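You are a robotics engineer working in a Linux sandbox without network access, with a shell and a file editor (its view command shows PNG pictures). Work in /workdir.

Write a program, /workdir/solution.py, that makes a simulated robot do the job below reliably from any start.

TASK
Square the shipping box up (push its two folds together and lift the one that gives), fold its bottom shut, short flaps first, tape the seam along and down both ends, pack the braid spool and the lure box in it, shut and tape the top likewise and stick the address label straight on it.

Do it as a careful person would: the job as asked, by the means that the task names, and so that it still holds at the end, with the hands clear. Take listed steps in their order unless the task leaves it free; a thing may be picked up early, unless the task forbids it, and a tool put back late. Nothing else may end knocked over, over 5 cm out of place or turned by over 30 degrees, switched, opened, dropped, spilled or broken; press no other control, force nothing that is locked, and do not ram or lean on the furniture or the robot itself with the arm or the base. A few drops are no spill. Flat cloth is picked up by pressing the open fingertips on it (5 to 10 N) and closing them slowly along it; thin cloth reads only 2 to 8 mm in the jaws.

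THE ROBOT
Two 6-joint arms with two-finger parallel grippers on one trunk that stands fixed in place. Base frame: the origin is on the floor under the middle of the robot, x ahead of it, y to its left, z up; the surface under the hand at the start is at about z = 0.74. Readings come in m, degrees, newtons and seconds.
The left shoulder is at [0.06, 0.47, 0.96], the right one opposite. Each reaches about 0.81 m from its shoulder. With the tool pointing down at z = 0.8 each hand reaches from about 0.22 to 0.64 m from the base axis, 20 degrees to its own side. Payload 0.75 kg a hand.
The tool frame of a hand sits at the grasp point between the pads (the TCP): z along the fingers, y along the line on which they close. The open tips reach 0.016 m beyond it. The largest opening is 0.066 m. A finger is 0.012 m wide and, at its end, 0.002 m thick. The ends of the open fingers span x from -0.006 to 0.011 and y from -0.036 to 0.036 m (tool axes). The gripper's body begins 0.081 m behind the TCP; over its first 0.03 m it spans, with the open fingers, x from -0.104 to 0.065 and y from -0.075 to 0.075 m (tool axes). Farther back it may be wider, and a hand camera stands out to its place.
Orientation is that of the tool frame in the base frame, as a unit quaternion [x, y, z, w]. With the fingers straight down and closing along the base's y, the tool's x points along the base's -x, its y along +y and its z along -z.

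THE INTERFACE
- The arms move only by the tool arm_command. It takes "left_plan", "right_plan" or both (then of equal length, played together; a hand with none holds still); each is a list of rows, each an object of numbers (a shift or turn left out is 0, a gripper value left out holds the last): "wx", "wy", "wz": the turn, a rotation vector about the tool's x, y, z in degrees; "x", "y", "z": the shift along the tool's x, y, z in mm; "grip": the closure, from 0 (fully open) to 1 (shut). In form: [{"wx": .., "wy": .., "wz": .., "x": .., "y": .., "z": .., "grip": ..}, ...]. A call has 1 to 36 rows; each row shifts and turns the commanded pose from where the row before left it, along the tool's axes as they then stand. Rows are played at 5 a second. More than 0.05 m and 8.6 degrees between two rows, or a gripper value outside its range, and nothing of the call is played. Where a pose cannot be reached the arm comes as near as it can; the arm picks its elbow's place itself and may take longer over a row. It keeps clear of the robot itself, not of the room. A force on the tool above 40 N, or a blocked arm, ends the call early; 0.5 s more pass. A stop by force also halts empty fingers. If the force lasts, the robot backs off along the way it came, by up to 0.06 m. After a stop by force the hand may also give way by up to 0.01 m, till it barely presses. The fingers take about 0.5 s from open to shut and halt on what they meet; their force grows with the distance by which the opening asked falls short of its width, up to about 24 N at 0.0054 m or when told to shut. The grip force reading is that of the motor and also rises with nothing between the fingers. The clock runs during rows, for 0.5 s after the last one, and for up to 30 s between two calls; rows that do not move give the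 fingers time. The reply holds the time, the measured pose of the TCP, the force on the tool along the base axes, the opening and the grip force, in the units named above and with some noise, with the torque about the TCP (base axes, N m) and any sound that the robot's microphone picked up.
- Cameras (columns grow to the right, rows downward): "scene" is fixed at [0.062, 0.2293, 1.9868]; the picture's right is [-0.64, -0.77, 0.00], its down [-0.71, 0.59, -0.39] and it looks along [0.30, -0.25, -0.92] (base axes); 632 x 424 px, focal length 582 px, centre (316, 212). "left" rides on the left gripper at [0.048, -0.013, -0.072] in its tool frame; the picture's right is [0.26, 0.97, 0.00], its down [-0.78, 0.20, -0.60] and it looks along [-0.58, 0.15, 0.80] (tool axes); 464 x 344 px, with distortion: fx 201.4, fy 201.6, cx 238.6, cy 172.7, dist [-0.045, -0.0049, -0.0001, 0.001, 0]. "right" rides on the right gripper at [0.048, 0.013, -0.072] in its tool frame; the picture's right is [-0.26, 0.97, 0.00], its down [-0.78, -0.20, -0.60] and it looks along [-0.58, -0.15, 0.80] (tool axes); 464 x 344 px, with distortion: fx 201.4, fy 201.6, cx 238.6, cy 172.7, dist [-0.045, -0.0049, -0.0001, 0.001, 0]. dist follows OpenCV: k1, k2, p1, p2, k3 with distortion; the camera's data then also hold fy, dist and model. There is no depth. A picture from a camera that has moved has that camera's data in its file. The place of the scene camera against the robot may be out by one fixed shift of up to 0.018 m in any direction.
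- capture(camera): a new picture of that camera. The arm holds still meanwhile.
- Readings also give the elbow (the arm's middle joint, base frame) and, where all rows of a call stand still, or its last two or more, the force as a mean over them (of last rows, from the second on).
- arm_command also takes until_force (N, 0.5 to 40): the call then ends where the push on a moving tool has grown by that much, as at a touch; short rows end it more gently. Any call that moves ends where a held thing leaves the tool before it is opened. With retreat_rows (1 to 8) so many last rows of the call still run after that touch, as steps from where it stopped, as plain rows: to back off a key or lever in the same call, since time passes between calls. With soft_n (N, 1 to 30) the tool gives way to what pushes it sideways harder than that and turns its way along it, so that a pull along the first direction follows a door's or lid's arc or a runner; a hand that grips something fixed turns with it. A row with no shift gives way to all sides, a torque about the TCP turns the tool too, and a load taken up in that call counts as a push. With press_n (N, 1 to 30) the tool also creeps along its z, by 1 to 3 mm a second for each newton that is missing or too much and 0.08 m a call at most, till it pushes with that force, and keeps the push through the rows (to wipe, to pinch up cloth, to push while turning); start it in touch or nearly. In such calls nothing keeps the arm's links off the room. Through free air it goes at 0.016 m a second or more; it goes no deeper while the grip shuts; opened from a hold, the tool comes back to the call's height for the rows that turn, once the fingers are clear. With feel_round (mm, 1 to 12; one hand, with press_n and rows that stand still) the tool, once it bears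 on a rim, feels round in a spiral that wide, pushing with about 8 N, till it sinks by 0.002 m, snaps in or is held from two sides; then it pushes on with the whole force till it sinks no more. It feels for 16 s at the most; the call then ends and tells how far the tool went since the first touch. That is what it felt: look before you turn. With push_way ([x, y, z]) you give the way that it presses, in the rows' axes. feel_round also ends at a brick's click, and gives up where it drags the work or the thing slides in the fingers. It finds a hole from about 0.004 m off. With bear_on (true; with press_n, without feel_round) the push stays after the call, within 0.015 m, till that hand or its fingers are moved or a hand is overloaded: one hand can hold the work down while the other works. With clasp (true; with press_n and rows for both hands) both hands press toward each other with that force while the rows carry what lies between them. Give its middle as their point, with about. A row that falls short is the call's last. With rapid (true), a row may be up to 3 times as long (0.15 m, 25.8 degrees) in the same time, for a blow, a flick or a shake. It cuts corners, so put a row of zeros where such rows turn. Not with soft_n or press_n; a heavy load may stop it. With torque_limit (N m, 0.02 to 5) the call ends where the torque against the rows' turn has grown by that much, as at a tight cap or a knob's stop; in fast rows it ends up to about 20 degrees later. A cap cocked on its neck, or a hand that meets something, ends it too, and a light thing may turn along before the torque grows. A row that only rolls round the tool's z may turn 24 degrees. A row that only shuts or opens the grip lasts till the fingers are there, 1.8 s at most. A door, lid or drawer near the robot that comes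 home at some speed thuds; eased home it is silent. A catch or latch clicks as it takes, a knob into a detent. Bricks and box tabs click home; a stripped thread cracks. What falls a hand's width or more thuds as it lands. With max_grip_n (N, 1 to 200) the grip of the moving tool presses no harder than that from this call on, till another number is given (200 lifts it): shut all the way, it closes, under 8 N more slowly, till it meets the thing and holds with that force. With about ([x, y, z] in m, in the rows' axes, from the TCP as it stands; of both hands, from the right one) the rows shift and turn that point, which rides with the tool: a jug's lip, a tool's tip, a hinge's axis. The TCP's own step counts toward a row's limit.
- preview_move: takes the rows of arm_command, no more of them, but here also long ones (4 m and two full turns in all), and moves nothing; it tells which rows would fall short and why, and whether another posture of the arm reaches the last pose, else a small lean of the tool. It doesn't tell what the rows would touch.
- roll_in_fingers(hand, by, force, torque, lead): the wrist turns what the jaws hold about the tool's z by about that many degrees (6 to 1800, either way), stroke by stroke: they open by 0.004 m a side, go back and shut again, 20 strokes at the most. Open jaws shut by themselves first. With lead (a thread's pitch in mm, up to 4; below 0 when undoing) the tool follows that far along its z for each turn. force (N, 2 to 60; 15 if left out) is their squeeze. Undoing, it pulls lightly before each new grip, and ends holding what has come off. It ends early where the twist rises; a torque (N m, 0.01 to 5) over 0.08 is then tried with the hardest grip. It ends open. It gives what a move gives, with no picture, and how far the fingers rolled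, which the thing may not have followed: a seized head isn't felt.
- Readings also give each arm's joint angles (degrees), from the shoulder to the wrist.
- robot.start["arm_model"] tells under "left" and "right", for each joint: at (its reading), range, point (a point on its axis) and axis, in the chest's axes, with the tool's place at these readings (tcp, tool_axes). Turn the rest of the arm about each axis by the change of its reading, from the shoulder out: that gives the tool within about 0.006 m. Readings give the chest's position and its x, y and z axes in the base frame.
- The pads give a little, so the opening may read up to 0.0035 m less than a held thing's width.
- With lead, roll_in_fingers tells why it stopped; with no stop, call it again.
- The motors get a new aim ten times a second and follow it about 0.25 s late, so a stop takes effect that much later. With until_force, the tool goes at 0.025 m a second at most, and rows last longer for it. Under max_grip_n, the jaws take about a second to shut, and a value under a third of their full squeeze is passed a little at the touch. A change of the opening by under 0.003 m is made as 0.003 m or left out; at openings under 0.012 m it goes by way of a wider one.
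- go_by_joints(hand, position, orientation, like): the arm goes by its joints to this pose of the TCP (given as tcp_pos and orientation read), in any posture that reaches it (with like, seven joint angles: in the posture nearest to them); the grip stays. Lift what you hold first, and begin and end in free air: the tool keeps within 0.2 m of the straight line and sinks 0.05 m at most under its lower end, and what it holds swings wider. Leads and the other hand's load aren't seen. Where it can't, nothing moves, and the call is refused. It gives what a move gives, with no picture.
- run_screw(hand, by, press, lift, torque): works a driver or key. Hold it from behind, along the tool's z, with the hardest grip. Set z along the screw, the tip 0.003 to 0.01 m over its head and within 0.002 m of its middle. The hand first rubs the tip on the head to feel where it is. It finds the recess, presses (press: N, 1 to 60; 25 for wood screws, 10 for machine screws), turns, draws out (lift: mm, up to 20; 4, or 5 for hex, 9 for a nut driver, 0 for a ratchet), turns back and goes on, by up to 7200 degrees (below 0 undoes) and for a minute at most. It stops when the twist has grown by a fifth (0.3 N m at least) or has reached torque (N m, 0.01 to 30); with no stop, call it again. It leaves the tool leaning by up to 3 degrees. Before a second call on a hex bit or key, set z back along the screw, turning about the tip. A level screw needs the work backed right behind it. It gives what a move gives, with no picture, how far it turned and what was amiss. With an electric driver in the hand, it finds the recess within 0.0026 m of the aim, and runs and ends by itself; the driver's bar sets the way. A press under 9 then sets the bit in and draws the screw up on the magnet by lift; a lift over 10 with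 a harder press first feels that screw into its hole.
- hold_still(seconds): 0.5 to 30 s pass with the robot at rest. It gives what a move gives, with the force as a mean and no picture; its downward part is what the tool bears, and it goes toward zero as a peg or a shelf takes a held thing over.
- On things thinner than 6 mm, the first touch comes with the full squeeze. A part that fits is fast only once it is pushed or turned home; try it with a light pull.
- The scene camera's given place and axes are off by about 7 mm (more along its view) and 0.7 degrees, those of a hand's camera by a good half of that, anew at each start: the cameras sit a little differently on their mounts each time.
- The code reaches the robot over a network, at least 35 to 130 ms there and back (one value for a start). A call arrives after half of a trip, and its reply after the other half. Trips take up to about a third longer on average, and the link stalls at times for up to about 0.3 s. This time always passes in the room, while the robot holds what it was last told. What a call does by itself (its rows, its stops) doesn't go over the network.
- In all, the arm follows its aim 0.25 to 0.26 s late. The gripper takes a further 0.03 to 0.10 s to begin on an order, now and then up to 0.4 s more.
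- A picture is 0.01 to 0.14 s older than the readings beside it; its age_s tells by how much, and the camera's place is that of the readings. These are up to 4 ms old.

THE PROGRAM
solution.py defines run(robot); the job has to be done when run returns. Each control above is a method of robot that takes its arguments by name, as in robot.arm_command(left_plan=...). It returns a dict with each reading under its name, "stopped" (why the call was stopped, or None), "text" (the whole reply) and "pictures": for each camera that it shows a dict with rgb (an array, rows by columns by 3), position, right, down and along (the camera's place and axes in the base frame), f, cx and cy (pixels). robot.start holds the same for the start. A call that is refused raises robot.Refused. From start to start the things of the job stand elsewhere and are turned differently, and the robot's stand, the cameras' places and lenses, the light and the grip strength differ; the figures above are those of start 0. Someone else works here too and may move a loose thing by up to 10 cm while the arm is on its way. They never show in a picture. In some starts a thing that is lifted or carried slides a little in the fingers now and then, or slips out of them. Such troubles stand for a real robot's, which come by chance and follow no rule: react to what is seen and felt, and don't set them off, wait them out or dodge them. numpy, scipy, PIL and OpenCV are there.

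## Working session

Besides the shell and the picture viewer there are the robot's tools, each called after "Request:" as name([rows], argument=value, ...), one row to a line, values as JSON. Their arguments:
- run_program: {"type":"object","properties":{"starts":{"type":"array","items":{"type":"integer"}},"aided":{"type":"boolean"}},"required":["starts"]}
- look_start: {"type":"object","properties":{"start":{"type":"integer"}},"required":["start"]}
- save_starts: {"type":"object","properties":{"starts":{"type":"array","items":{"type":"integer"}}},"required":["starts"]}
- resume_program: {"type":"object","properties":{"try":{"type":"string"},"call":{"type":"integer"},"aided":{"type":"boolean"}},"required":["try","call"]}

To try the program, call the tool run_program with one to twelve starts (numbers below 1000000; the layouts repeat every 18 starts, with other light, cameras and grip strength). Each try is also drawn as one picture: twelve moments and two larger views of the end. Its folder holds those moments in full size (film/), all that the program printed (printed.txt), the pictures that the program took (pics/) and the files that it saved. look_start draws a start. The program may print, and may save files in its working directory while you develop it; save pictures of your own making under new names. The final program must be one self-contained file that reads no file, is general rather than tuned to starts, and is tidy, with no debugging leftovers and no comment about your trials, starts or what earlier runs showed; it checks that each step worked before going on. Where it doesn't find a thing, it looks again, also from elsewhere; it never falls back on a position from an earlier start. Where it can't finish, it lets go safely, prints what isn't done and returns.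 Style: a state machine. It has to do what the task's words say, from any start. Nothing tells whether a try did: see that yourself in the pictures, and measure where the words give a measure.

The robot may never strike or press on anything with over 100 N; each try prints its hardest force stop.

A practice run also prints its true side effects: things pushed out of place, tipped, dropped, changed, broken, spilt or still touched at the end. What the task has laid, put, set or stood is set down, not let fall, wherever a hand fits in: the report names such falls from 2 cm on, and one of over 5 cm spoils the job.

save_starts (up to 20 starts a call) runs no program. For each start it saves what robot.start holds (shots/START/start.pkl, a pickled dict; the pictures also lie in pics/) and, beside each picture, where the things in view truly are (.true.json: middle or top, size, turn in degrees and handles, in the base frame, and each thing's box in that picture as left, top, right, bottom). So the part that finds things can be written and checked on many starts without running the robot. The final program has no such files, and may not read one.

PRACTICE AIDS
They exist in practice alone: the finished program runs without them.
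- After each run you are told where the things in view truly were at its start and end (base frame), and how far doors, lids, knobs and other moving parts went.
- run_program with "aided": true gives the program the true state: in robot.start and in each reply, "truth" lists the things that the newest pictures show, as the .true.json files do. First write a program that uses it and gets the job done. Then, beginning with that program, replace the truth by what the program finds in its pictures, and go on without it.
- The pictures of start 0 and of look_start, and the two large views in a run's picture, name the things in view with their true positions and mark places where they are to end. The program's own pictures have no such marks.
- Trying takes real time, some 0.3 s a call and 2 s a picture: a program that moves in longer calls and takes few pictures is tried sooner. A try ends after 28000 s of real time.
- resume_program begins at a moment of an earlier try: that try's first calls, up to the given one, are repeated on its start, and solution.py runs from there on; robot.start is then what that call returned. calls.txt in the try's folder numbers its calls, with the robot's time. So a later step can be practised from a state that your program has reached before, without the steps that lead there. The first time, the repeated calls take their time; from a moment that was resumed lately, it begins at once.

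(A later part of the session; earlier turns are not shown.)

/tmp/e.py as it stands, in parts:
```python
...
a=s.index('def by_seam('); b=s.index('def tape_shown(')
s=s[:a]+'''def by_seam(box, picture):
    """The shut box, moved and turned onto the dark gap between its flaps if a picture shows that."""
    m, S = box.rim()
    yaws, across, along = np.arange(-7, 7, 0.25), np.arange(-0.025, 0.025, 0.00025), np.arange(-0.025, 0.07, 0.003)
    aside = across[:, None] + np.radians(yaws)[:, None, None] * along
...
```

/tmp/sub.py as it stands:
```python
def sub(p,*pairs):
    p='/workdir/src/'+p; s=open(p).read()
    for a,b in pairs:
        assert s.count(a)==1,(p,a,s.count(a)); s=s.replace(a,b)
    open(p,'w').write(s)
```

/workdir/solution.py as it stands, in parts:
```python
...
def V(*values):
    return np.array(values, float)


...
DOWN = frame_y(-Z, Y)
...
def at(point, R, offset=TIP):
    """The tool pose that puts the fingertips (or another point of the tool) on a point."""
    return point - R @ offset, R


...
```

```bash
cd /workdir; sed -n 296,560p src/d_job.py
```

```text
        for up in (0.05, 0.03, 0.012):
            body.move(0.008, **hands(up))
            if max(np.linalg.norm(body.lag(hand)) for hand in HANDS) > 0.008:
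                body.move(**hands(0.11))
                return 'check_open'
        body.move(0.003, **hands(-0.001))
        return 'lift_fold'

    def squeeze(self, force, across):
        self.body.press('left', -force * across)
        self.body.press('right', force * across)

    def lift_fold(self):
        """Lifts the right fold as it gives, while the left one slides toward it, till the box is square.
        Then it lets the box spring back as far as it will."""
        body, box = self.body, self.box
        up = 0 if box.corner > 2 else (0.0042, 0.005, 0.0034)[(self.tries() - 1) % 3] + body.lag('right')[2]
        reached, more = box.corner, 0.0

        def push(corner, force, out=0.0):
            """Gives how far the fingertips are apart, and how far the folds should be."""
            self.box = pushed_open(slid(box, reached), corner)
            apart = self.box.on_front(0, 0.12) - self.box.on_back(0, -0.12)
            self.squeeze(force, unit(apart))
            body.move(rows=8 if corner < 15 else 5, left=fold_push('left', self.box, out),
                      right=fold_push('right', self.box, out, up + 0.003 * sind(corner)))
            tips = [p + R @ TIP_EDGE for p, R in map(body.pose, HANDS)]
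            return np.linalg.norm([tips[0] - tips[1], apart], axis=1)
        push(reached, 0, 0.005)
        body.settle('right', within=0.0008)
        push(reached, 4)
        shut = push(reached, 9)
        follows = shut[0] > shut[1] - 0.02
        with contextlib.suppress(Blocked):
            while follows and reached < 94:
                reached = min(reached + (4 if reached < 5 else 6), 94)
                gave, due = shut - push(reached, np.interp(reached, (30, 90), (10, 3)) + more)
                more = np.clip(more + 70 * (due - gave), -2, 2)
                follows = 0.5 * due - 0.0025 < gave < due + 0.03
        body.wait(5)
        rest = max(box.corner, reached - 45)
        for part in np.linspace(0, 1, 7)[1:]:
            push(reached + part * (rest - reached), 1.5 * (1 - part))
        push(max(box.corner, rest - 6), 0, 0.008)
        body.move(0.015, **{hand: shifted(backed(body.want(hand), 0.03), 0.06 * Z) for hand in HANDS})
        return 'check_open'

    def check_open(self):
        self.overlook(self.box.middle + 0.05 * Z)
        box = self.see_box(['scene', *HANDS], *map(self.box.opened, (2, 20, 35, 50)), place=0.015, yaw=4, corner=5)
        if box.corner < 7:
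            self.box = box.opened(2)
            return 'place_blank'
        room = clearance(hand_points(astride_flap(box)), TRUNK)
        return 'pinch_flap' if box.corner > 26 and room > 0.009 else 'push_folds'

    def pinch_flap(self):
        """Pinches the back flap, which now stands clear of the table."""
        body, astride = self.body, astride_flap(self.box)
        body.swing(0.93, right=backed(astride, 0.042))
        body.move(0.01, right=astride)
        body.move(rows=3, right=back_pinch(self.box, 35))
        body.grip(right=1)
        if self.pinches_card('right'):
            return 'lift_blank'
        self.release_flaps('right')
        return 'check_open'

    def pinches_card(self, hand):
        return 0.001 < self.body.opening(hand) < 0.0055

    def check_pinch(self, *hands):
        if not all(map(self.pinches_card, hands)):
            raise Trouble('a flap has slipped out of the fingers')

    def lift_blank(self):
        """Tips the box up on its far end and lets it hang from the right hand."""
        body, box = self.body, self.box
        body.swing(0.95, {'left': 0.1}, left=look('left', V(0.39, -0.04, 0.94), facing(Y, 20), 0.33))
        far, path = box.on_front(0.136, 0), []
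        for angle in range(5, 61, 5):
            tilted = box.moved(box.middle, box.axes @ rot(Y, angle))
            tilted.middle += far + angle * V(-0.0014, 0.0008, 0.0006) - tilted.on_front(0.136, 0)
            path.append(back_pinch(tilted, max(35 - angle, 0)))
        self.box = self.hanging = box.moved((0.40, -0.10, 0.925), STANDING, box.corner + 11)
        path += [back_pinch(on_way, 0) for on_way in tilted.way_to(self.hanging, 0.015, 4)]
        body.play(right=path)
        self.way_back = path[::-1]
        body.settle('right')
        return 'take_front_flap'

    def take_front_flap(self):
        """Pinches the front flap, leaning as far as keeps the two hands apart."""
        body = self.body
        body.wait(1)
        self.check_pinch('right')
        box = self.see_box(['scene', 'left'], self.hanging, search=False, place=0.01, height=0.01, yaw=4, tilt=6,
                           corner=5)
        viewpoint, pinch = body.want('left'), front_pinch(box, clear_splay(box))
        astride = front_pinch(box, 5)[0], pinch[1]
        body.swing(1.06, left=backed(astride, 0.055))
        body.move(0.01, left=astride)
        body.move(rows=4, grip={'left': 1}, left=pinch)
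        body.grip(left=1)
        if self.pinches_card('left'):
            return 'open_box'
        self.release_flaps('left')
        body.swing(1.06, {'left': 0.1}, left=viewpoint)
        return 'take_front_flap'

    def open_box(self):
        """Bends the corners past square, so that they stay square, and sets the box down."""
        box = self.box
        self.bearing, self.way_back = HANDS, []
        upright = box.moved((0.39, -0.12, 0.915), rot(Z, -20) @ STANDING, 90)
        bent = upright.moved(upright.middle, corner=self.overbend)
        self.pinch_along(box.way_to(upright, angle=2) + upright.way_to(bent, angle=2))
        self.body.wait(8)
        high, low = (upright.moved((0.39, -0.12, z), rot(Z, -6) @ STANDING) for z in (0.915, 0.89))
        down = at_work(upright.moved(BOTTOM_UP_Z * Z))
        self.pinch_along(bent.way_to(upright, angle=4) + upright.way_to(high) + high.way_to(low, 0.008)
                         + low.way_to(at_work(low)) + at_work(low).way_to(down, 0.004))
        self.release_flaps(*HANDS)
        self.box, self.bearing = down, ()
        return 'check_square'

    def pinch_along(self, boxes):
        self.check_pinch(*HANDS)
        self.body.play(left=[front_pinch(box, clear_splay(box)) for box in boxes],
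                       right=[back_pinch(box, 12) for box in boxes])

    def take_flaps(self, *hands):
        """Pinches the long flaps of the standing box, and tells whether the hands have them."""
        body = self.body
        pinches = {hand: flap_pinch(hand, self.box, -self.box.flaps[OWN_FLAP[hand]]) for hand in hands}
        body.swing(self.box.middle[2] + 0.16, dict.fromkeys(hands, 0.2),
                   **{hand: backed(pinches[hand], 0.055) for hand in hands})
        body.move(0.012, **pinches)
        body.grip(**dict.fromkeys(hands, 1))
        if all(map(self.pinches_card, hands)):
            return True
        self.release_flaps(*hands)
        return False

    def release_flaps(self, *hands):
        self.body.grip(**dict.fromkeys(hands, 0.4))
        self.body.move(0.02, **{hand: backed(self.body.want(hand), 0.055) for hand in hands})

    def move_box(self, goal):
        """Takes the open box to another place on the table, by those of its long flaps that the hands reach."""
        box = self.box
        hands = [hand for hand in HANDS if stretch(hand, flap_pinch(hand, box, -box.flaps[OWN_FLAP[hand]])) < 0.612]
        if hands and self.take_flaps(*hands):
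            up = [one.moved(one.middle + 0.004 * Z) for one in (box, goal)]
            way = box.way_to(up[0]) + up[0].way_to(up[1], 0.008) + up[1].way_to(goal)
            self.body.play(**{hand: [flap_pinch(hand, on_way, -box.flaps[OWN_FLAP[hand]]) for on_way in way]
                              for hand in hands})
            self.release_flaps(*hands)
            self.box = goal

    def check_square(self):
        box = self.inspect([FRONT, BACK])
        if abs(box.corner - 90) < 8:
            self.box = self.eyes.recalibrate(self.pictures, box, spread(0.015, yaw=5, corner=4, flaps=(6, 2, 6, 2)))
            self.done = 1
            return 'fold_short_flaps'
        self.overbend = 144 + 4 * self.tries() if box.corner < 90 else 44 - 4 * self.tries()
        return 'open_box' if self.take_flaps(*HANDS) else 'check_square'

    # ---- shutting an end

    def shut_end(self):
        box = self.inspect()
        short_folded = min(box.flaps[[FAR, NEAR]]) > 70 and box.near(at_work(box), 0.02, 7)
        return 'fold_long_flaps' if short_folded or box.flaps[FRONT] > 25 else 'fold_short_flaps'

    def fold_short_flaps(self):
        """Folds both short flaps in, past level, and holds them there till they have taken the bend."""
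        body, box = self.body, self.box
        if not box.near(at_work(box), 0.02, 7):
            self.move_box(at_work(box))
            return 'shut_end'
        paths = {'left': short_sweep(box.rim(), -1), 'right': short_sweep(box.rim(), 1)}
        body.swing(box.middle[2] + 0.16, dict.fromkeys(HANDS, 1),
                   **{hand: shifted(path[0], 0.06 * Z) for hand, path in paths.items()})
        if self.box_has_moved():
            return 'shut_end'
        body.move(0.015, **{hand: path[0] for hand, path in paths.items()})
        body.play(**paths)
        body.wait(15)
        body.play(**{hand: path[::-2][:12] + [shifted(path[10], 0.06 * Z)] for hand, path in paths.items()})
        self.box.flaps[[FAR, NEAR]] = 85
        box = self.inspect()
        return 'fold_long_flaps' if min(box.flaps[[FAR, NEAR]]) > 55 else 'fold_short_flaps'

    def fold_long_flaps(self):
        """Folds the front flap as the right hand holds the box, then the back one; the left hand keeps both down."""
        body, box = self.body, self.box
        rim, splay = box.rim(), -box.flaps[BACK]
        front = rim[1][:, 1]
        if splay < 12:
            body.swing(rim[0][2] + 0.11, {'right': 0.2}, right=back_brace(rim, 0.12, splay))
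            body.move(0.008, right=back_brace(rim, 0.065, splay))
            body.move(0.012, grip={'right': 0.5}, right=back_brace(rim, -0.007))
        elif self.take_flaps('right'):
            body.move(0.004, right=flap_pinch('right', box, min(splay, 20)))
        else:
            self.inspect()
            return 'fold_long_flaps'
        start = shifted(long_push(rim, 1, min(box.flaps[FRONT], 0) - 10), 0.015 * front)
        body.swing(rim[0][2] + 0.11, {'left': 1}, left=shifted(start, 0.05 * Z))
        body.move(0.015, left=start)
        body.move(0.01, left=long_push(rim, 1, 0))
        body.track(2, left=[long_push(rim, 1, fold) for fold in np.r_[np.linspace(5, 92, 18), 92, 92]])
        body.relax('left')
        body.move(rows=8, left=long_push(rim, 1, 90, -0.016))
        if splay < 12:
            body.move(0.015, right=back_brace(rim, 0.11))
        else:
            bend_upright = *range(16, -18, -4), *[-17] * 10, -12, -8, -4, 0
            body.play(right=[flap_pinch('right', box, angle) for angle in bend_upright])
            self.release_flaps('right')
        start = shifted(long_push(rim, -1, -10), -0.02 * front)
        body.move(right=shifted(start, 0.07 * Z), grip={'right': 1})
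        body.move(0.02, right=start)
        body.track(right=[long_push(rim, -1, fold) for fold in np.linspace(-4, 93, 18)])
        body.relax('right')
        body.move(rows=5, right=long_push(rim, -1, 90, -0.004))
        body.shift(0.012, left=0.025 * front + 0.07 * Z)
        self.straddle_flaps(0.02)
        body.shift(right=0.05 * (Z - front))
        body.swing(rim[0][2] + 0.06, {'right': 0}, right=PARK['right'])
        box.flaps[:4] = 90
        return 'check_flaps'

    def slide_box(self):
        """Clasps the folded box and slides it back to where the gun reaches both its ends."""
        body, box, goal = self.body, self.box, at_work(self.box)

        def hands(one, out=0.093, z=-0.035):
            return {hand: within_reach(hand, nudge(hand, one.rim(), out, z, -0.045)) for hand in HANDS}
        body.swing(box.middle[2] + 0.13, dict.fromkeys(HANDS, 0), **hands(box, 0.12, 0.05))
        body.move(0.015, **hands(box, 0.115))
        body.move(0.006, **hands(box))
        self.squeeze(4, box.toward(goal, 0.5).rim()[1][:, 1])
        path = [hands(on_way) for on_way in [box] * 4 + box.way_to(goal, 0.006, 1.5)]
        body.play(**{hand: [poses[hand] for poses in path] for hand in HANDS})
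        body.relax(*HANDS)
        body.move(0.004, **hands(goal, 0.115))
        body.move(**hands(goal, 0.12, 0.05))
        self.box = goal
        return 'check_tape'

    def hold_flaps(self):
        if not self.box.near(at_work(self.box), 0.022, 6) and self.tries('slide_box') < 4:
            return 'slide_box'
        self.park('right')
        self.straddle_flaps(0)
        self.box.flaps[:4] = 90
        return 'check_flaps'

    def check_flaps(self):
        """Both long flaps are down if the left fingertips lie at the rim's height on either side of the seam."""
        before = self.box
        m, S = self.see_box(['scene'], place=0.01, yaw=0 if self.tries('finish_tape') else 4).rim()
```

```bash
cd /workdir; sed -n 560,800p src/d_job.py
```

```text
        m, S = self.see_box(['scene'], place=0.01, yaw=0 if self.tries('finish_tape') else 4).rim()
        if not self.box.near(before, 0.055, 18):
            raise Trouble('the box has slid away')
        p, R = self.body.pose('left')
        _, across, up = S.T @ (p + R @ TIP - m)
        if abs(across) < 0.024 and abs(up) < 0.016 and self.box.near(at_work(self.box), 0.035, 9):
            self.done, self.errand = 2 + 3 * self.end, 'start_tape'
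            return 'seek_gun'
        self.body.relax('left')
        self.body.shift(0.015, left=0.08 * Z)
        return 'hold_flaps'

    def straddle_flaps(self, across):
        """The open left hand comes down on both long flaps."""
        body, rim = self.body, self.box.rim()
        body.swing(rim[0][2] + 0.06, {'left': 0}, left=straddle(rim, across, 0.07))
        body.track(left=[straddle(rim, 0.9 * across * k, 0.05 * k) for k in np.linspace(1, 0, 11)])
        body.move(rows=3, left=straddle(rim, 0, -0.01))

    # ---- taping

    def seek_gun(self):
        """Finds the gun. One that has fallen is sought from all sides and in each posture that it can have;
        if it lies well and is needed once more, it is not put back till then."""
        self.body.relax('right')
        posture, share = GUN, 0
        if not self.gun_astray:
            self.gun, share = GUN.find(self.look_right(), *REGION[GUN])
        if share < 0.35:
            postures = GUN_POSTURES if self.gun_astray else [GUN]
            posture, self.gun, share = lost_gun(self.look_right(*GUN_VIEWS, PARK['right']), *postures)
        needed = self.errand == 'start_tape' or not (self.end and self.tries('finish_tape'))
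        if share < 0.3 or (posture is not GUN and self.tries(GUN_POSTURES[posture]) > 2):
            return 'seek_gun' if self.tries() < 6 else 'give_up' if needed else 'check_tape'
        p, G = self.gun
        lies_well = posture is GUN and max((p + along * G[:, 0])[1] for along in (-0.107, 0.2)) < -0.38
        return 'check_tape' if lies_well and needed and self.errand == 'return_gun' else GUN_POSTURES[posture]

    def fetch_gun(self):
        """Takes the gun by its handle and raises that in a light grip, till the gun rests against the palm."""
        body = self.body
        body.swing(0.84, right=backed(gun_grip(grippable(self.gun), 0), 0.09))
        near = self.confirmed(GUN, self.eyes.take('right'), self.gun)
        if not near:
            return 'seek_gun'
        gun = grippable(near)
        self.gun_home = self.gun_home or gun
        self.held = self.seat = V(0.009, 0, -0.003), gun_tool(np.eye(3), 42).T
        body.move(right=backed(gun_grip(gun, 0), 0.05))
        body.settle('right')
        body.move(0.015, right=gun_grip(gun, 0))
        body.grip(10, right=1)
        if not (self.holds_gun() and self.gripped_as_seen('right', GUN, gun)):
            body.grip(200, right=0)
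            body.shift(right=0.1 * Z)
            return 'seek_gun'
        body.press('right', 2 * Z)
        body.play(right=[gun_grip(gun, raised) for raised in range(3, 55, 3)])
        body.grip(200, right=1)
        body.press('right', 4 * Z)
        body.move(right=gun_aloft(gun))
        return self.errand if self.holds_gun() else 'return_gun'

    def topple_gun(self):
        """Pushes a gun that stands on its roll over onto its plate."""
        body, (p, G) = self.body, self.gun
        beside, past = (at(p + G @ V(0.08, y, 0.053), DOWN) for y in (0.055, -0.04))
        body.swing(0.95, {'right': 1}, right=backed(beside, 0.1))
        body.move(0.015, right=beside)
        body.move(0.005, right=past)
        body.shift(right=0.1 * Z)
        return 'seek_gun'

    def right_gun(self):
        """Stands a gun that has fallen on its wrong side up on its nose, turns it round and lays it down again."""
        body, (p, G) = self.body, self.gun
        goal = grippable((V(0.35, *self.gun_home[0][1:]), self.gun_home[1]))
        drag = next((drag for drag in np.arange(0.04, -0.2, -0.02)
                     if clearance(p + G @ V(NOSE[0] + drag, 0, 0.06), self.box.panels()) > 0.09), -0.2)
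        up = [gun_by_end(self.gun, raised, drag, upturned=True) for raised in range(0, 91, 3)]
        down = [gun_by_end(goal, raised, 0.04, upturned=False) for raised in range(90, -1, -3)]
        body.swing(0.9, {'right': 0.3}, right=backed(up[0], 0.1))
        body.move(0.015, right=up[0])
        body.grip(10, right=1)
        if self.holds_gun():
            self.bearing = ('right',)
            body.press('right', 2 * Z)
            body.play(right=up + [shifted(up[-1], 0.025 * Z)])
            body.swing(0.9, right=shifted(down[0], 0.025 * Z))
            body.play(right=chain(body.want('right'), down[:7], 0.008))
            body.grip(200, right=1)
            body.play(right=chain(body.want('right'), down[7:], 0.008))
        body.relax('right')
        body.grip(200, right=0.3)
        self.bearing = ()
        body.shift(right=0.1 * Z)
        return 'seek_gun'

    def holds_gun(self):
        return 0.017 < self.body.opening('right') < 0.029

    def gun_pose(self, along, up, tilt, flex=0.0):
        """The hand's pose that puts the roller at a place over the seam's line, if the gun gives by `flex` degrees."""
        m, S = self.box.rim()
        R = gun_axes(S, tilt - flex) @ self.held[1].T
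        return m + S @ V(along, self.aside, up) - gun_axes(S, tilt) @ ROLLER - R @ self.held[0], R

    def roll(self, along, up, tilt, push=(0, 0), flex=0.0, step=0.008):
        """Steers the roller to a place on the seam's line, pushing with so many newtons along that and upward."""
        m, S = self.box.rim()
        p, R = self.gun_pose(along, up, tilt, flex)
        grip, G = R @ self.held[0], R @ self.held[1]
        self.body.exert('right', (S @ V(push[0], 0, push[1]), grip + G @ ROLLER), (4 * Z, grip + G @ V(0.07, 0.01, 0)))
        self.body.move(step, 3, right=(p, R))
        p, R = self.body.pose('right')
        off = (p + R @ (self.held[0] + self.held[1] @ ROLLER) - m) @ S[:, 1]
        self.aside = np.clip(self.aside - 0.6 * (off - 0.003), -0.015, 0.02)

    def see_roller(self, *cameras):
        """Where the roller is from the middle of the seam. Also renews how the gun sits in the hand;
        by the hand's own camera alone only where it has clearly slid."""
        pictures = self.eyes.take('right') + self.take_past_box(*cameras)
        p, R = pictures[0].tool
        spreads = (0.004, 0.001, 0.003, 5, 1, 6) if cameras else (0.002, 0.001, 0.0005, 5, 0.3, 2)
        (origin, G), _ = GUN.fit(pictures, (p + R @ self.held[0], R @ self.held[1]), spreads, (30, 16, 8, 4, 3))
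        if not self.holds_gun():
            raise Trouble('the gun is not in the hand')
        held = R.T @ (origin - p), frame_y(R.T @ G[:, 2] * V(1, 0, 1), -Y)
        if cameras:
            self.seat = held
        slipped = np.linalg.norm(held[0] - self.seat[0]) > 0.006 or held[1][2, 0] < self.seat[1][2, 0] - 0.055
        self.held = held if slipped else self.seat
        m, S = self.box.rim()
        return S.T @ (origin + G @ ROLLER - m)

    def start_tape(self):
        """Sticks the tape on the far end, and rolls it up that and over the edge."""
        self.aside = 0.0
        self.body.swing(0.9, right=self.gun_pose(0.16, 0.035, 0))
        if not self.tries('finish_tape'):
            self.box = by_seam(self.box, *self.eyes.take('left'))
        self.see_roller('left')
        self.roll(0.165, -0.015, -10, step=0.015)
        self.see_roller('left')
        self.roll(0.155, -0.05, -15, step=0.015)
        self.brace(3)
        self.aside += 0.005
        rips, more = self.body.rips, 0
        for up, tilt, laid in ((-0.048, -14, 0), (-0.042, -12, 1), (-0.022, -7, 2), (0, 0, 2)):
            for more in range(more, 5):
                self.roll(0.136, up, tilt, (-3.3 - 0.6 * more, 0), 6.5 + more)
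                if self.body.rips >= rips + laid:
                    break
        wall, _, height = self.see_roller('left')
        self.box.middle += np.clip(wall - 0.129, -0.02, 0) * self.box.rim()[1][:, 0]
        while height < 0.008 and up < 0.05:
            up += np.clip(0.012 - height, 0.005, 0.015)
            self.roll(0.133, up, 2, (-1.5, 0), 3)
            height = self.see_roller('left')[2]
        self.brace(0)
        for along in (0.101, 0.088, 0.075):
            self.level, up = 0.014, up + 0.004
            self.roll(along, up, 0)
            self.bear_down(along - 0.004, 0)
            self.roll_on(0.07, 0)
            if self.see_roller('left')[0] < 0.098:
                return 'finish_tape'
        raise Trouble('the roller does not get over the edge')

    def brace(self, force):
        """The left hand pushes along the seam, against the gun."""
        self.body.press('left', force * self.box.rim()[1][:, 0] - 2.3 * abs(force) * Z)
        self.body.move(rows=4, left=self.body.want('left'))

    def bear_down(self, along, tilt):
        self.roll(along, self.level, tilt, (0, -self.roller_force * cosd(tilt)))

    def roll_on(self, along, tilt):
        self.level += np.clip(self.body.lag('right')[2], -0.004, 0.004)
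        self.bear_down(along, tilt)

    def roll_seam(self):
        """Rolls along the seam. Where no tape is heard to come off the roll, goes back and presses harder."""
        stop = 1
        while stop < len(SEAM):
            rips = self.body.rips
            self.roll_on(*SEAM[stop])
            silent = self.body.rips == rips
            if silent or stop in (2, 4):
                self.see_roller()
            if silent and self.roller_force < 12:
                stop = max(stop - 2, 0)
                along, tilt = SEAM[stop]
                self.roll(along, self.level + 0.002, tilt)
                self.roller_force += 2
                self.bear_down(along - 0.004, tilt)
            stop += 1

    def finish_tape(self):
        """The left hand moves aside; the gun goes on along the seam and down the near end, and cuts the tape."""
        body = self.body
        rim = self.box.rim()
        body.relax('left')
        body.shift(0.012, left=rim[1] @ V(-0.01, 0, 0.05))
        body.move(left=side_hold(rim, 0.03))
        body.move(0.01, left=side_hold(rim, -0.008))
        self.see_box(['scene'], place=0.008)
        self.roll_seam()
        self.aside += 0.004
        self.roll(-0.124, self.level - 0.004, 52, (0, -3))
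        self.roll(-0.135, -0.002, 60, (0, -2))
        rips, push = body.rips, 1.8
        self.roll(-0.136, -0.016, 66, (1.2, -1))
        self.brace(-2)
        for up, laid in ((-0.016, 1), (-0.026, 2), (-0.037, 2), (-0.047, 3), (-0.053, 3)):
            for push in np.arange(push, 4.01, 0.44):
                self.roll_near_end(up, push)
                if body.rips >= rips + laid:
                    break
        for along, up, tilt in ((-0.17, -0.045, 58), (-0.19, -0.005, 35), (-0.22, 0.065, 15)):
            self.roll(along, up, tilt)
        return 'return_gun'

    def roll_near_end(self, up, push):
        """Pushes the roller on the near end. Where that swings the gun aside in the fingers, lines it up anew."""
        held = self.held
        self.roll(-0.139 + 0.003 * push, up, 68, (push, 0))
        self.see_roller()
        if self.held[1][2, 0] < held[1][2, 0] - 0.04:
            self.roll(-0.139, up, 68)
            self.roll(-0.139 + 0.003 * push, up, 68, (push, 0))
        else:
            self.held = held

    def return_gun(self):
        """Sets the gun's nose down where it lay, and lowers the handle in a light grip."""
        body, home = self.body, self.gun_home
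        body.relax('left')
        body.shift(0.015, left=0.05 * Z)
        body.swing(self.box.middle[2] + 0.1, left=PARK['left'])
        if not self.holds_gun():
```

```bash
cd /workdir; sed -n 225,345p src/b_see.py; sed -n 200,273p src/c_poses.py
```

```text
            total += ((inner - outer - 0.35) / crowd).sum()
        return total

    def search(self, pictures, values, shift, yaw, step=0.008):
        """Tries the thing at places and turns round a guess (values 0, 1 and 3), and gives the best
        one with the contrast across its outline."""
        values = np.array(values, float)
        grid = np.arange(-shift, shift + 1e-6, step)
        moves = np.array([(dx, dy, 0) for dx in grid for dy in grid])
        best = -1, values
        for turned in np.arange(-yaw, yaw + 1e-6, 5):
            x = values.copy()
            x[3] += turned
            score, count = np.zeros(len(moves)), np.zeros(len(moves))
            for picture in pictures:
                ids, places, _, normals = self.outline(picture, x, whole=True)
                some = slice(None, None, len(ids) // 60 + 1)
                points = self.points(self.build(x), ids[some], places[some]) + moves[:, None]
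                pixels = picture.project(points)
                across = normals[some] * (0.75 * step * picture.f / np.maximum(picture.depth(points), 0.05))[..., None]
                seen = picture.inside(pixels) & (picture.sample(picture.hidden(), pixels) < 0.5)
                colour = picture.colour(self.colour)
                drop = picture.sample(colour, pixels - across) - picture.sample(colour, pixels + across)
                score += (drop * seen).sum(1)
                count += seen.sum(1)
            score /= np.maximum(count, 0.7 * count.max() + 10)
            if score.max() > best[0]:
                x[:2] += moves[score.argmax(), :2]
                best = score.max(), x
        return best[1], best[0]


class Thing:
    """A rigid thing, given as parts of one colour each: (colour, blocks, which of them are discs)."""

    def __init__(self, *parts):
        self.parts = parts

    @staticmethod
    def pose(base, x):
        return base[0] + base[1] @ x[:3], base[1] @ turn(Z * x[3]) @ turn((x[4], x[5], 0))

    def shapes(self, base):
        return [Shape(colour, lambda x, slabs=slabs: blocks(slabs, *self.pose(base, x)), discs, 0.006)
                for colour, slabs, discs in self.parts]

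    def fit(self, pictures, pose, spread, reaches=(24, 12, 6, 3, 3)):
        """The pose that fits the pictures, and the share of the outline that bears it out."""
        first, *others = self.shapes(pose)
        x, share, _ = first.fit(pictures, np.zeros(6), spread, reaches, also=others)
        return self.pose(pose, x), share

    def refit(self, pictures, pose):
        """Fits the lying thing, also from either side of its pose, lest one edge be taken for the next."""
        fits = {by: self.fit(pictures, shifted(pose, by * pose[1][:, 0]), (0.01, 0.01, 0, 5, 0, 0))
                for by in (0, -0.012, 0.012)}
        return fits[max(fits, key=lambda by: fits[by][1] - 8 * abs(by))]

    def find(self, pictures, middle, shift, yaw):
        """Seeks the thing as it lies, round a place and within so many degrees."""
        origin = np.zeros(3), np.eye(3)
        x, contrast = self.shapes(origin)[0].search(pictures, np.r_[middle, 0, 0, 0], shift, yaw,
                                                    0.008 if yaw else 0.005)
        pose, share = self.refit(pictures, self.pose(origin, x))
        return pose, share * min(contrast / 0.35, 1)


def prism(middle, radius, half_height, n):
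    """Blocks that together make a cylinder."""
    return [(middle, rot(Z, angle), V(radius * cosd(60 / n), radius * sind(90 / n), half_height))
            for angle in np.arange(n) * 180 / n]


def disc(middle, radius):
    return middle, np.eye(3), V(radius, radius, 0)


# The tape gun's frame sits in its handle where that is gripped: x to the nose, z up as it lies.
ROLLER, NOSE = V(0.19, -0.034, 0.003), V(0.195, 0, -0.029)
HANDLE = slab(-0.107, 0.021, -0.011, 0.011, -0.014, 0.014)
GUN = Thing(('red', [HANDLE, disc(V(0.082, 0.027, 0.027), 0.036)], (1,)),
            ('tape', prism(V(0.082, 0.027, 0.003), 0.053, 0.024, 12) + prism(ROLLER, 0.014, 0.024, 4)
             + [(V(0.1525, 0.006, 0.003), rot(Z, -60.7), V(0.056, 0.0005, 0.024))], ()))
GUN_UPTURNED = Thing(('red', [slab(-0.107, 0.005, -0.011, 0.011, -0.022, 0.006),
                              slab(0.058, 0.106, -0.06, -0.042, 0.021, 0.022)], ()),
                     ('tape', prism(V(0.082, -0.027, -0.003), 0.053, 0.024, 12), ()))
GUN_ON_ROLL = Thing(*[(colour, list(zip(*blocks(slabs, 0.021 * Z, rot(Y, -20) @ rot(X, -90)))), ())
                      for colour, slabs in (('red', [HANDLE]), GUN.parts[1][:2])])
LURE = Thing(('orange', [slab(-0.065, 0.065, -0.0225, 0.0225, 0, 0.035)], ()))
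LURE_ON_SIDE = Thing(('orange', [slab(-0.065, 0.065, -0.0175, 0.0175, 0, 0.045)], ()))
SPOOL = Thing(('white', [disc(0.04 * Z, 0.022)], (0,)))
LABEL = Thing(('white', [slab(-0.057, 0.057, -0.038, 0.038, -0.0001, 0.0001)], ()))

# Each thing is sought round a place, within a distance and a turn, and hands keep clear of its bulk.
REGION = {GUN: (V(0.43, -0.49, 0.769), 0.22, 50), LURE: (V(0.38, 0.16, TABLE), 0.25, 90),
          SPOOL: (V(0.38, 0.16, TABLE), 0.25, 0), LABEL: (V(0.57, 0.15, 0.815), 0.2, 40)}
BULK = {GUN: [block for _, slabs, _ in GUN.parts for block in slabs], LURE: LURE.parts[0][1],
        SPOOL: [slab(-0.028, 0.028, -0.028, 0.028, 0, 0.04)],
        LABEL: [slab(-0.057, 0, -0.038, 0.038, -0.03, 0), slab(-0.034, 0.085, -0.06, 0.06, -0.075, 0)]}


def obstacles(pictures, *things):
    """Groups of blocks round those of the things that the pictures show."""
    found = {thing: thing.find(pictures, *REGION[thing]) for thing in things}
    return [blocks(BULK[thing], *pose) for thing, (pose, share) in found.items() if share > 0.4]


def lost_gun(pictures, *postures):
    """Finds the gun by its handle, at any turn. Gives its posture, its pose and the share that bears them out."""
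    (p, G), _ = Thing(('red', [HANDLE], ())).find(pictures, REGION[GUN][0], 0.28, 90)
    ends = (p, G), (p + 2 * G @ HANDLE[0], G @ rot(Z, 180))
    return max(((posture, *posture.refit(pictures, end)) for posture in postures for end in ends),
               key=lambda fit: fit[2])


FLAT = np.eye(3)
STANDING = np.column_stack([-Z, X, -Y])
FRONT, FAR, BACK, NEAR = range(4)


class Box:
    point = place[0] - offset * toward + aside * np.cross(Z, toward) + 0.015 * Z
    return at(point, rot(toward, tilt) @ facing(toward, 25 + leaning))


def droop(item, picture):
    """By how many degrees the long end of an item hangs down, in a picture from the hand that holds it."""
    def fit(leaning):
        (p, R), (q, G) = picture.tool, item_grip((np.zeros(3), np.eye(3)), item.offset, 0, leaning, 0, 0)
        (_, axes), share = item.thing.fit([picture], (p - R @ G.T @ q, R @ G.T), (0.006, 0.001, 0.006, 1, 1, 10),
                                          (40, 24, 12, 6, 3, 3))
        return share + 0.001 * leaning, max(-math.degrees(math.asin(axes[2, 0])), 0)
    return max(map(fit, (0, -35, -70)))[1]


def roomiest(item, place, solids, enough):
    """The manner of gripping an item that has the most room, to the blocks and to the arm's limits."""
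    def room(manner):
        pose = item_grip(place, item.offset, *manner)
        free = 1000 * min(clearance(hand_points(pose) + up * Z, solids) for up in (0, 0.025, 0.05))
        limits = min(margin('left', pose), margin('left', shifted(pose, 0.15 * Z)))
        awry = 0.025 * (manner[1] ** 2 + manner[2] ** 2) + 400 * abs(manner[3])
        return min(free, 2 * limits, enough) + 0.1 * min(free, 25) + 0.05 * limits - awry
    play = (0.056 - item.width) / 2
    manners = itertools.product(range(0, 360, item.symmetry), (0, 7, 14), range(-21, 22, 7), {0, play, -play})
    return max(manners, key=room)


def way_out(bulk, place, grip, solids):
    """The level shift after which a gripped item and the hand rise past the blocks with room to spare."""
    middle, _, half = bulk
    rim = np.array([middle + half * (x, y, 1) for x in np.linspace(-1, 1, 7) for y in (-1, 1)])
    points = np.vstack([place[0] + rim @ place[1].T, hand_points(grip)])

    def room(by):
        free = min(clearance(points + by + up * Z, solids) for up in np.arange(0, 0.1, 0.02))
        return min(free, 0.015, margin('left', shifted(grip, by)) / 500) - 0.2 * np.linalg.norm(by)
    return max((rot(Z, angle) @ X * far for far in (0, 0.015, 0.03, 0.045) for angle in range(0, 360, 45)), key=room)


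def gun_axes(S, tilt):
    """The gun's axes over the seam, nose down, tilted so far toward the seam's near end."""
    return rot(S[:, 1], -tilt) @ np.column_stack([-Z, S[:, 0], -S[:, 1]])


def gun_tool(G, pitch):
    return frame_y(G @ V(cosd(pitch), 0, -sind(pitch)), -G[:, 1])


def gun_grip(gun, raised, tip=V(0.004, 0, -0.018)):
    """Upright fingers on the handle of the gun, which is raised so many degrees about its nose."""
    p, G = gun
    return at(p + G @ (NOSE + rot(Y, raised) @ (tip - NOSE)), gun_tool(G, 90))


def gun_by_end(gun, raised, drag, upturned):
    """Fingers on the handle where its end can swing through between them. By the time that the gun
    stands upright they have dragged its nose so far ahead, and the wrist has leant back."""
    p, R = gun_grip(gun, raised, V(-0.045, 0, 0))
    ahead, part = gun[1][:, 0], 1 - cosd(raised)
    return within_reach('right', at(p + R @ TIP - 0.014 * Z + drag * part * ahead,
                                    lean(-ahead, 25 * (part - upturned), rot(Z, 180 * upturned) @ R)))


def gun_aloft(gun):
    """The hand with the gun, high up on the line from the shoulder to the gun's place."""
    out = unit((gun[0] - SHOULDER['right']) * V(1, 1, 0))
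    return SHOULDER['right'] + 0.34 * out + 0.11 * Z, gun_tool(gun[1], 90)


def grippable(gun):
    """The gun's pose, turned a little where the wrist's last joint would not reach it."""
    p, G = gun
    off = wrap(heading(G[:, 0]) - heading(p - SHOULDER['right']))
    return p, rot(Z, math.copysign(max(abs(off), 10), off + 2) - off) @ G
```

```bash
cd /workdir; cat dev/x_drop.py; cat dev/x_gun.py; cat dev/mk.py; grep "==\|DROP\|LOST\|TROUBLE\|!!" runs/159_start265/log.txt | cut -c1-250; ls runs/159_start265 runs/159_start265/pics | head -80
```

```text
_restore=restore
def restore(o,into=None):
    r=_restore(o,into)
    if type(into).__name__=='Job':
        into.errand='return_gun'
        if FRESH: into.body.start_afresh(*HANDS); into.failed='return_gun'
    return r
FRESH=RESUME[2]=='recover'
_lost=lost_gun
def lost_gun(*a):
    r=_lost(*a); t=thing('red tape gun')
    log('   LOST',GUN_POSTURES[r[0]],mm(r[1][0]),round(heading(r[1][1][:,0])),round(r[2],2),t and (t['centre'],t['yaw'],t['tilt'])); return r
DROPS=[0.75,0.35,0.6,0.9]
_ret=Job.return_gun; D.drop=True
def ret(self):
    body=self.body
    if D.drop and self.holds_gun():
        D.drop=False; body.press('right',4*Z); A=gun_aloft(self.gun_home)
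        body.swing(0.9,right=A); k=DROPS.pop(0); log('DROP',k)
        body.move(right=blend(A,backed(gun_grip(self.gun_home,48),0.02),k)); body.grip(200,right=0); body.relax('right'); body.shift(right=0.1*Z)
        if not hasattr(D,'pv'):
            D.pv=1; body.swing(0.95,right=PARK['right'])
            g=(V(0.262,-0.366,0.769),rot(Z,49)); arm=copy.copy(body.arms['right']); P=[arm.command]
            u=[gun_by_end(g,r,-0.1,True) for r in (0,15,30,60,90)]
            for pose in [backed(u[0],0.1)]+u+[shifted(u[0],-k*X) for k in (0.01,0.02,0.03)]: P.append(arm.aim(pose))
            log('PREVIEW',body.robot.preview_move(right_plan=[row(a,b,None) for a,b in zip(P,P[1:])])['text'][:900])
        return 'check_gun'
    return _ret(self)
Job.return_gun=ret
def again(self):
    if not DROPS or time.process_time()>260: return None
    self.visits={}; D.drop=True; self.errand='return_gun'
    if not self.gun_astray: self.gun=self.gun_home
    return 'fetch_gun'
Job.check_tape=again
_restore=restore
def restore(o,into=None):
    r=_restore(o,into)
    if type(into).__name__=='Job':
        into.errand='return_gun'
        if FRESH: into.body.start_afresh(*HANDS); into.failed='return_gun'
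    return r
FRESH=RESUME[2]=='recover'
_lost=lost_gun
def lost_gun(*a):
    r=_lost(*a); t=thing('red tape gun')
    log('   LOST',GUN_POSTURES[r[0]],mm(r[1][0]),round(heading(r[1][1][:,0])),round(r[2],2),t and (t['centre'],t['yaw'],t['tilt'])); return r
import sys,glob,pickle
# mk.py [final] [stop=state[:end]] [from=try:start:state[:end[:nth]]] [as=state]
src=''.join(open(f).read() for f in sorted(glob.glob('/workdir/src/[a-z]_*.py')))
A=dict((a.split('=')+[''])[:2] for a in sys.argv[1:])
if 'final' not in A:
    st=(A.get('stop','')+':0').split(':'); res=None
    if 'from' in A:
        t,s,state,*more=A['from'].split(':'); d=glob.glob(f'/workdir/runs/{int(t):03d}_start{s}')[0]; H=pickle.load(open(d+'/hist.pkl','rb'))
        ns=[n for n,(k,p) in H.items() if k==state and pickle.loads(p)[2]['end']==int((more+[0])[0])]; n=ns[int(more[1]) if len(more)>1 else 0]
        res=(n,H[n][1],A.get('as')); print(d.split('/')[-1],n)
    src+=open('/workdir/dev/wrap.py').read()+f'\nSTOP={(st[0],int(st[1]))!r}\nRESUME={res!r}\n'
    if 'x' in A: src+=open('/workdir/dev/'+A['x']).read()
compile(src,'s','exec'); open('/workdir/solution.py','w').write(src)
== recover end 0 at call 274 cpu 0
== return_gun end 0 at call 277 cpu 0
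DROP 0.75
== check_gun end 0 at call 282 cpu 1
== seek_gun end 0 at call 284 cpu 1
   LOST topple_gun 299 -488 769 7 0.37 ([0.358, -0.479, 0.786], 8.0, 90)
== topple_gun end 0 at call 296 cpu 27
== seek_gun end 0 at call 300 cpu 27
   LOST topple_gun 300 -538 769 -10 0.35 ([0.358, -0.544, 0.786], -8.0, 90)
== topple_gun end 0 at call 312 cpu 52
== seek_gun end 0 at call 316 cpu 52
   LOST topple_gun 320 -621 769 -18 0.31 ([0.35, -0.618, 0.785], -10.0, 90)
== give_up end 0 at call 328 cpu 75
== recover end 0 at call 328 cpu 75
== leave end 0 at call 330 cpu 75
runs/159_start265:
calls.txt
film
film.png
hist.pkl
log.txt
p0284.pkl
p0286.pkl
p0287.pkl
p0289.pkl
p0290.pkl
p0292.pkl
p0293.pkl
p0295.pkl
p0296.pkl
p0302.pkl
p0303.pkl
p0305.pkl
p0306.pkl
p0308.pkl
p0309.pkl
p0311.pkl
p0312.pkl
p0318.pkl
p0319.pkl
p0321.pkl
p0322.pkl
p0324.pkl
p0325.pkl
p0327.pkl
p0328.pkl
pics
printed.txt
solution.py

runs/159_start265/pics:
324_right.json
324_right.png
327_right.json
327_right.png
328_scene.json
328_scene.png
330_right.json
330_right.png
331_scene.json
331_scene.png
333_right.json
333_right.png
334_scene.json
334_scene.png
336_right.json
336_right.png
337_scene.json
337_scene.png
344_right.json
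344_right.png
345_scene.json
345_scene.png
347_right.json
347_right.png
348_scene.json
348_scene.png
350_right.json
350_right.png
351_scene.json
351_scene.png
353_right.json
353_right.png
354_scene.json
354_scene.png
361_right.json
361_right.png
362_scene.json
362_scene.png
364_right.json
364_right.png
365_scene.json
365_scene.png
367_right.json
367_right.png
```

```bash
cd /workdir; python3 -c "
from PIL import Image
d='runs/159_start265/pics/'
ims=[Image.open(d+n).convert('RGB') for n in ('327_right.png','330_right.png','333_right.png','336_right.png')]
s=Image.open(d+'337_scene.png').convert('RGB')
W=Image.new('RGB',(464*2+700,700))
for i,m in enumerate(ims): W.paste(m,(464*(i%2),344*(i//2)))
W.paste(s.crop((330,90,550,310)).resize((700,700),Image.LANCZOS),(928,0))
W.save('/tmp/a.png')"; sed -n 1,60p runs/159_start265/log.txt | cut -c1-220
```

```text
== recover end 0 at call 274 cpu 0
#275 t549 |r 466 -535 1076 e 3 -1 5 F -2 0 -9 w21.8 g32 GUN 11 4 -1 psi 42 de -0 Q 432 -225 13 tilt 32 off 30 || 384 -104 876 yaw -34 up -1.00 c88 [? 90 90 ? ? ? ? ?]
#276 t550 |l 299 422 1047 e 0 1 0 F 5 -2 2 w66.0 g0
#277 t551 |r 466 -536 1077 e 3 -2 5 F -4 2 -6 w21.8 g33 GUN 11 4 -1 psi 41 de -0 Q 433 -228 12 tilt 32 off 29
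== return_gun end 0 at call 277 cpu 0
#278 t552 |r 391 -552 1069 e 1 0 -1 F 8 -1 -1 w21.8 g32 GUN 11 4 -2 psi 41 de -1 Q 377 -282 3 tilt 31 off 29
DROP 0.75
#279 t554 |r 448 -538 962 e -1 0 0 F 1 -0 -1 w21.8 g33 GUN 12 3 -1 psi 41 de -1 Q 416 -239 -106 tilt 31 off 29 || 384 -105 876 yaw -34 up -1.00 c88 [? 90 90 ? ? -1 ? ?]
#280 t556 |r 449 -537 961 e 0 1 0 F 0 -1 0 w65.8 g0
#281 t558 |r 450 -537 1060 e 1 1 -1 F -1 -1 -3 w65.8 g0 || 384 -104 876 yaw -34 up -1.00 c88 [? 90 90 ? ? ? ? ?]
#282 t564 |r 301 -519 1079 e 1 1 -1 F 5 -0 3 w65.8 g0
PREVIEW right hand would fall short: row 8, 9 (row 8: the arm would meet the robot's body; short by 0.008 m and 1.0 degrees; no clear posture reaches the last pose from here; it does with the tool turned by [17.0, 22.0, 
== check_gun end 0 at call 282 cpu 1
#283 t571 |r 401 -552 865 e 1 -1 -2 F 1 0 2 w65.8 g0 || 384 -105 877 yaw -34 up -1.00 c88 [? 90 ? ? ? -1 1 ?]
#284 cap right
      fit red share 0.06
      fit red share 0.02
      fit red share 0.06
      thing 403 -558 769 9
== seek_gun end 0 at call 284 cpu 1
#285 t574 |r 499 -470 1029 e -1 0 -1 F -8 -1 -2 w65.8 g0 || 384 -104 876 yaw -34 up -1.00 c88 [? 90 90 ? ? ? 1 ?]
#286 cap right
#287 cap scene
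#288 t576 |r 470 -570 1030 e 0 0 0 F 9 -1 3 w65.8 g0 || 384 -105 876 yaw -34 up -1.00 c88 [? 90 ? ? ? ? ? ?]
#289 cap right
#290 cap scene
#291 t578 |r 470 -379 1027 e 0 1 -3 F 8 2 1 w65.8 g0 LIMr -4 || 384 -105 876 yaw -34 up -1.00 c88 [90 90 90 90 ? -1 1 ?]
#292 cap right
#293 cap scene
#294 t586 |r 300 -519 1080 e 0 1 0 F 5 -0 3 w65.8 g0 LIMr 2 || 384 -104 876 yaw -34 up -1.00 c88 [? 90 90 ? ? ? ? ?]
#295 cap right
#296 cap scene
      fit red share 0.26
      fit red share 0.25
      fit red share 0.25
      thing 304 -478 769 21
      fit red share 0.10
      fit red share 0.09
      fit red share 0.07
      thing 304 -480 769 21
      fit red share 0.09
      fit red share 0.09
      fit red share 0.09
      thing 223 -509 769 -159
      fit red share 0.11
      fit red share 0.11
      fit red share 0.11
      thing 310 -473 769 18
      fit red share 0.13
      fit red share 0.13
      fit red share 0.12
      thing 225 -503 769 -161
      fit red share 0.37
      fit red share 0.37
      fit red share 0.36
      thing 299 -488 769 7
      fit red share 0.12
      fit red share 0.12
      fit red share 0.12
      thing 233 -508 769 -156
```

View /tmp/a.png

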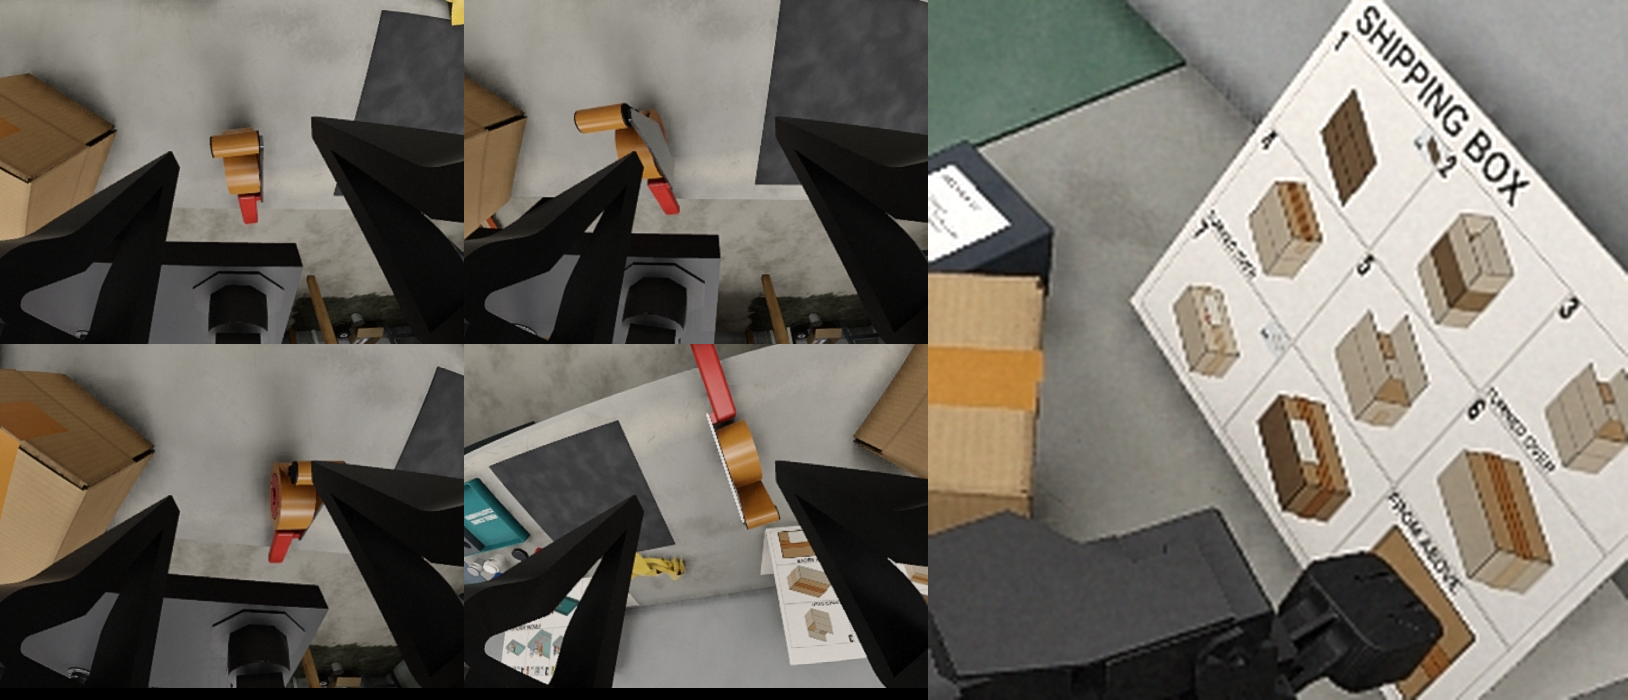

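```bash
cd /workdir; ls /tmp/sub.py && python3 - <<'E'
exec(open('/tmp/sub.py').read())
sub('d_job.py',('''        """Pushes a gun that stands on its roll over onto its plate."""''','''        """Pushes a gun that stands on its roll over onto its plate, with a rising stroke lest it slide."""'''),
('''(at(p + G @ V(0.08, y, 0.053), DOWN) for y in (0.055, -0.04))''','''(at(p + G @ V(0.086, *place), DOWN) for place in ((0.055, 0.005), (-0.055, 0.1)))'''))
E
python3 dev/mk.py from=156:265:check_gun:0 as=recover x=x_drop.py; sed -i 's/if self.tries() < 6 else/if self.tries() < 3 else/; s/GUN_POSTURES\[posture\]) > 2/GUN_POSTURES[posture]) > 1/' solution.py
```

```text
/tmp/sub.py
156_start265 274
```

Request:
resume_program(try="155_start265", call=270, aided=true)

```text
start 265: the program ran to its end; ended at 702 s after 50 calls; force stops 0; side effects: none; picture: runs/160_start265/film.png
truly, at the start (base frame, m): braid spool middle [0.429, 0.101, 0.76], turned 48.0 degrees; shipping box inside top [0.414, -0.137, 0.828], turned -84.0 degrees; lure box middle [0.316, 0.144, 0.757], turned 75.0 degrees; address label middle [0.55, 0.08, 0.815], turned -87.0 degrees; shipping box left bottom flap middle [0.366, -0.106, 0.749], turned to 0.0 degrees (shut 90.0, open 0.0); shipping box front bottom flap middle [0.365, -0.142, 0.742], turned to 0.0 degrees (shut 90.0, open 0.0); shipping box left wall middle [0.455, -0.097, 0.749], turned to 2.0 degrees (shut 90.0, open 0.0); shipping box back bottom flap middle [0.383, -0.311, 0.752], turned to 0.0 degrees (shut 90.0, open 0.0); label feeder middle [0.576, 0.081, 0.777], turned -87.0 degrees; shipping box back wall middle [0.476, -0.301, 0.752], turned to 178.0 degrees (shut 90.0, open 0.0); shipping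 box left top flap middle [0.545, -0.088, 0.749], turned to 0.0 degrees (shut 90.0, open 0.0); shipping box front top flap middle [0.552, -0.122, 0.742], turned to 0.0 degrees (shut 90.0, open 0.0); black crank grip middle [0.48, 0.435, 0.766], turned -90.0 degrees; shipping box back top flap middle [0.569, -0.291, 0.752], turned to 0.0 degrees (shut 90.0, open 0.0)
truly, at the end (base frame, m): braid spool middle [0.429, 0.101, 0.76], turned 48.0 degrees; shipping box inside top [0.386, -0.106, 0.921], turned 146.0 degrees; lure box middle [0.316, 0.144, 0.757], turned 75.0 degrees; address label middle [0.55, 0.08, 0.815], turned -87.0 degrees; red tape gun middle [0.311, -0.524, 0.781], turned -1.0 degrees; black crank grip middle [0.48, 0.435, 0.766], turned -90.0 degrees; flanged drag sleeve middle [0.48, 0.52, 0.759], turned -90.0 degrees; gold cap nut middle [0.55, 0.45, 0.757], turned -90.0 degrees; black drag washer middle [0.55, 0.52, 0.759], turned -90.0 degrees; shipping box back wall middle [0.334, -0.175, 0.876], turned to 91.6 degrees (shut 90.0, open 0.0); shipping box back bottom flap middle [0.358, -0.14, 0.927], turned to 90.2 degrees (shut 90.0, open 0.0); parts board middle [0.555, 0.535, 0.751], turned -90.0 degrees; shipping box left bottom flap middle [0.45, -0.148, 0.923], turned to 90.0 degrees (shut 90.0, open 0.0); crank arm middle [0.623, 0.46, 0.772], turned -180.0 degrees; shipping box left wall middle [0.485, -0.173, 0.876], turned to 88.4 degrees (shut 90.0, open 0.0)
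truly, parts that move: shipping box left bottom flap turns from 90 (shut) to 0 (open) degrees: 0 at the start, 0 to 90 on the way, 90 at the end; shipping box front bottom flap turns from 90 (shut) to 0 (open) degrees: 0 at the start, 0 to 90.3 on the way, 90.3 at the end; shipping box left wall turns from 90 (shut) to 0 (open) degrees: 2 at the start, 2 to 88.4 on the way, 88.4 at the end; shipping box back bottom flap turns from 90 (shut) to 0 (open) degrees: 0 at the start, 0 to 90.2 on the way, 90.2 at the end; shipping box back wall turns from 90 (shut) to 0 (open) degrees: 178 at the start, 91.6 to 178 on the way, 91.6 at the end; shipping box left top flap turns from 90 (shut) to 0 (open) degrees: 0 at the start, -1.3 to 0 on the way, -1.3 at the end; shipping box front top flap turns from 90 (shut) to 0 (open) degrees: 0 at the start, 0 to 0 on the way, 0 at the end; shipping box back top flap turns from 90 (shut) to 0 (open) degrees: 0 at the start, 0 to 1.4 on the way, 1.4 at the end
Not done: tape the bottom, pack the box, fold the top shut, tape the top, stick the label on, put the tape gun back
```

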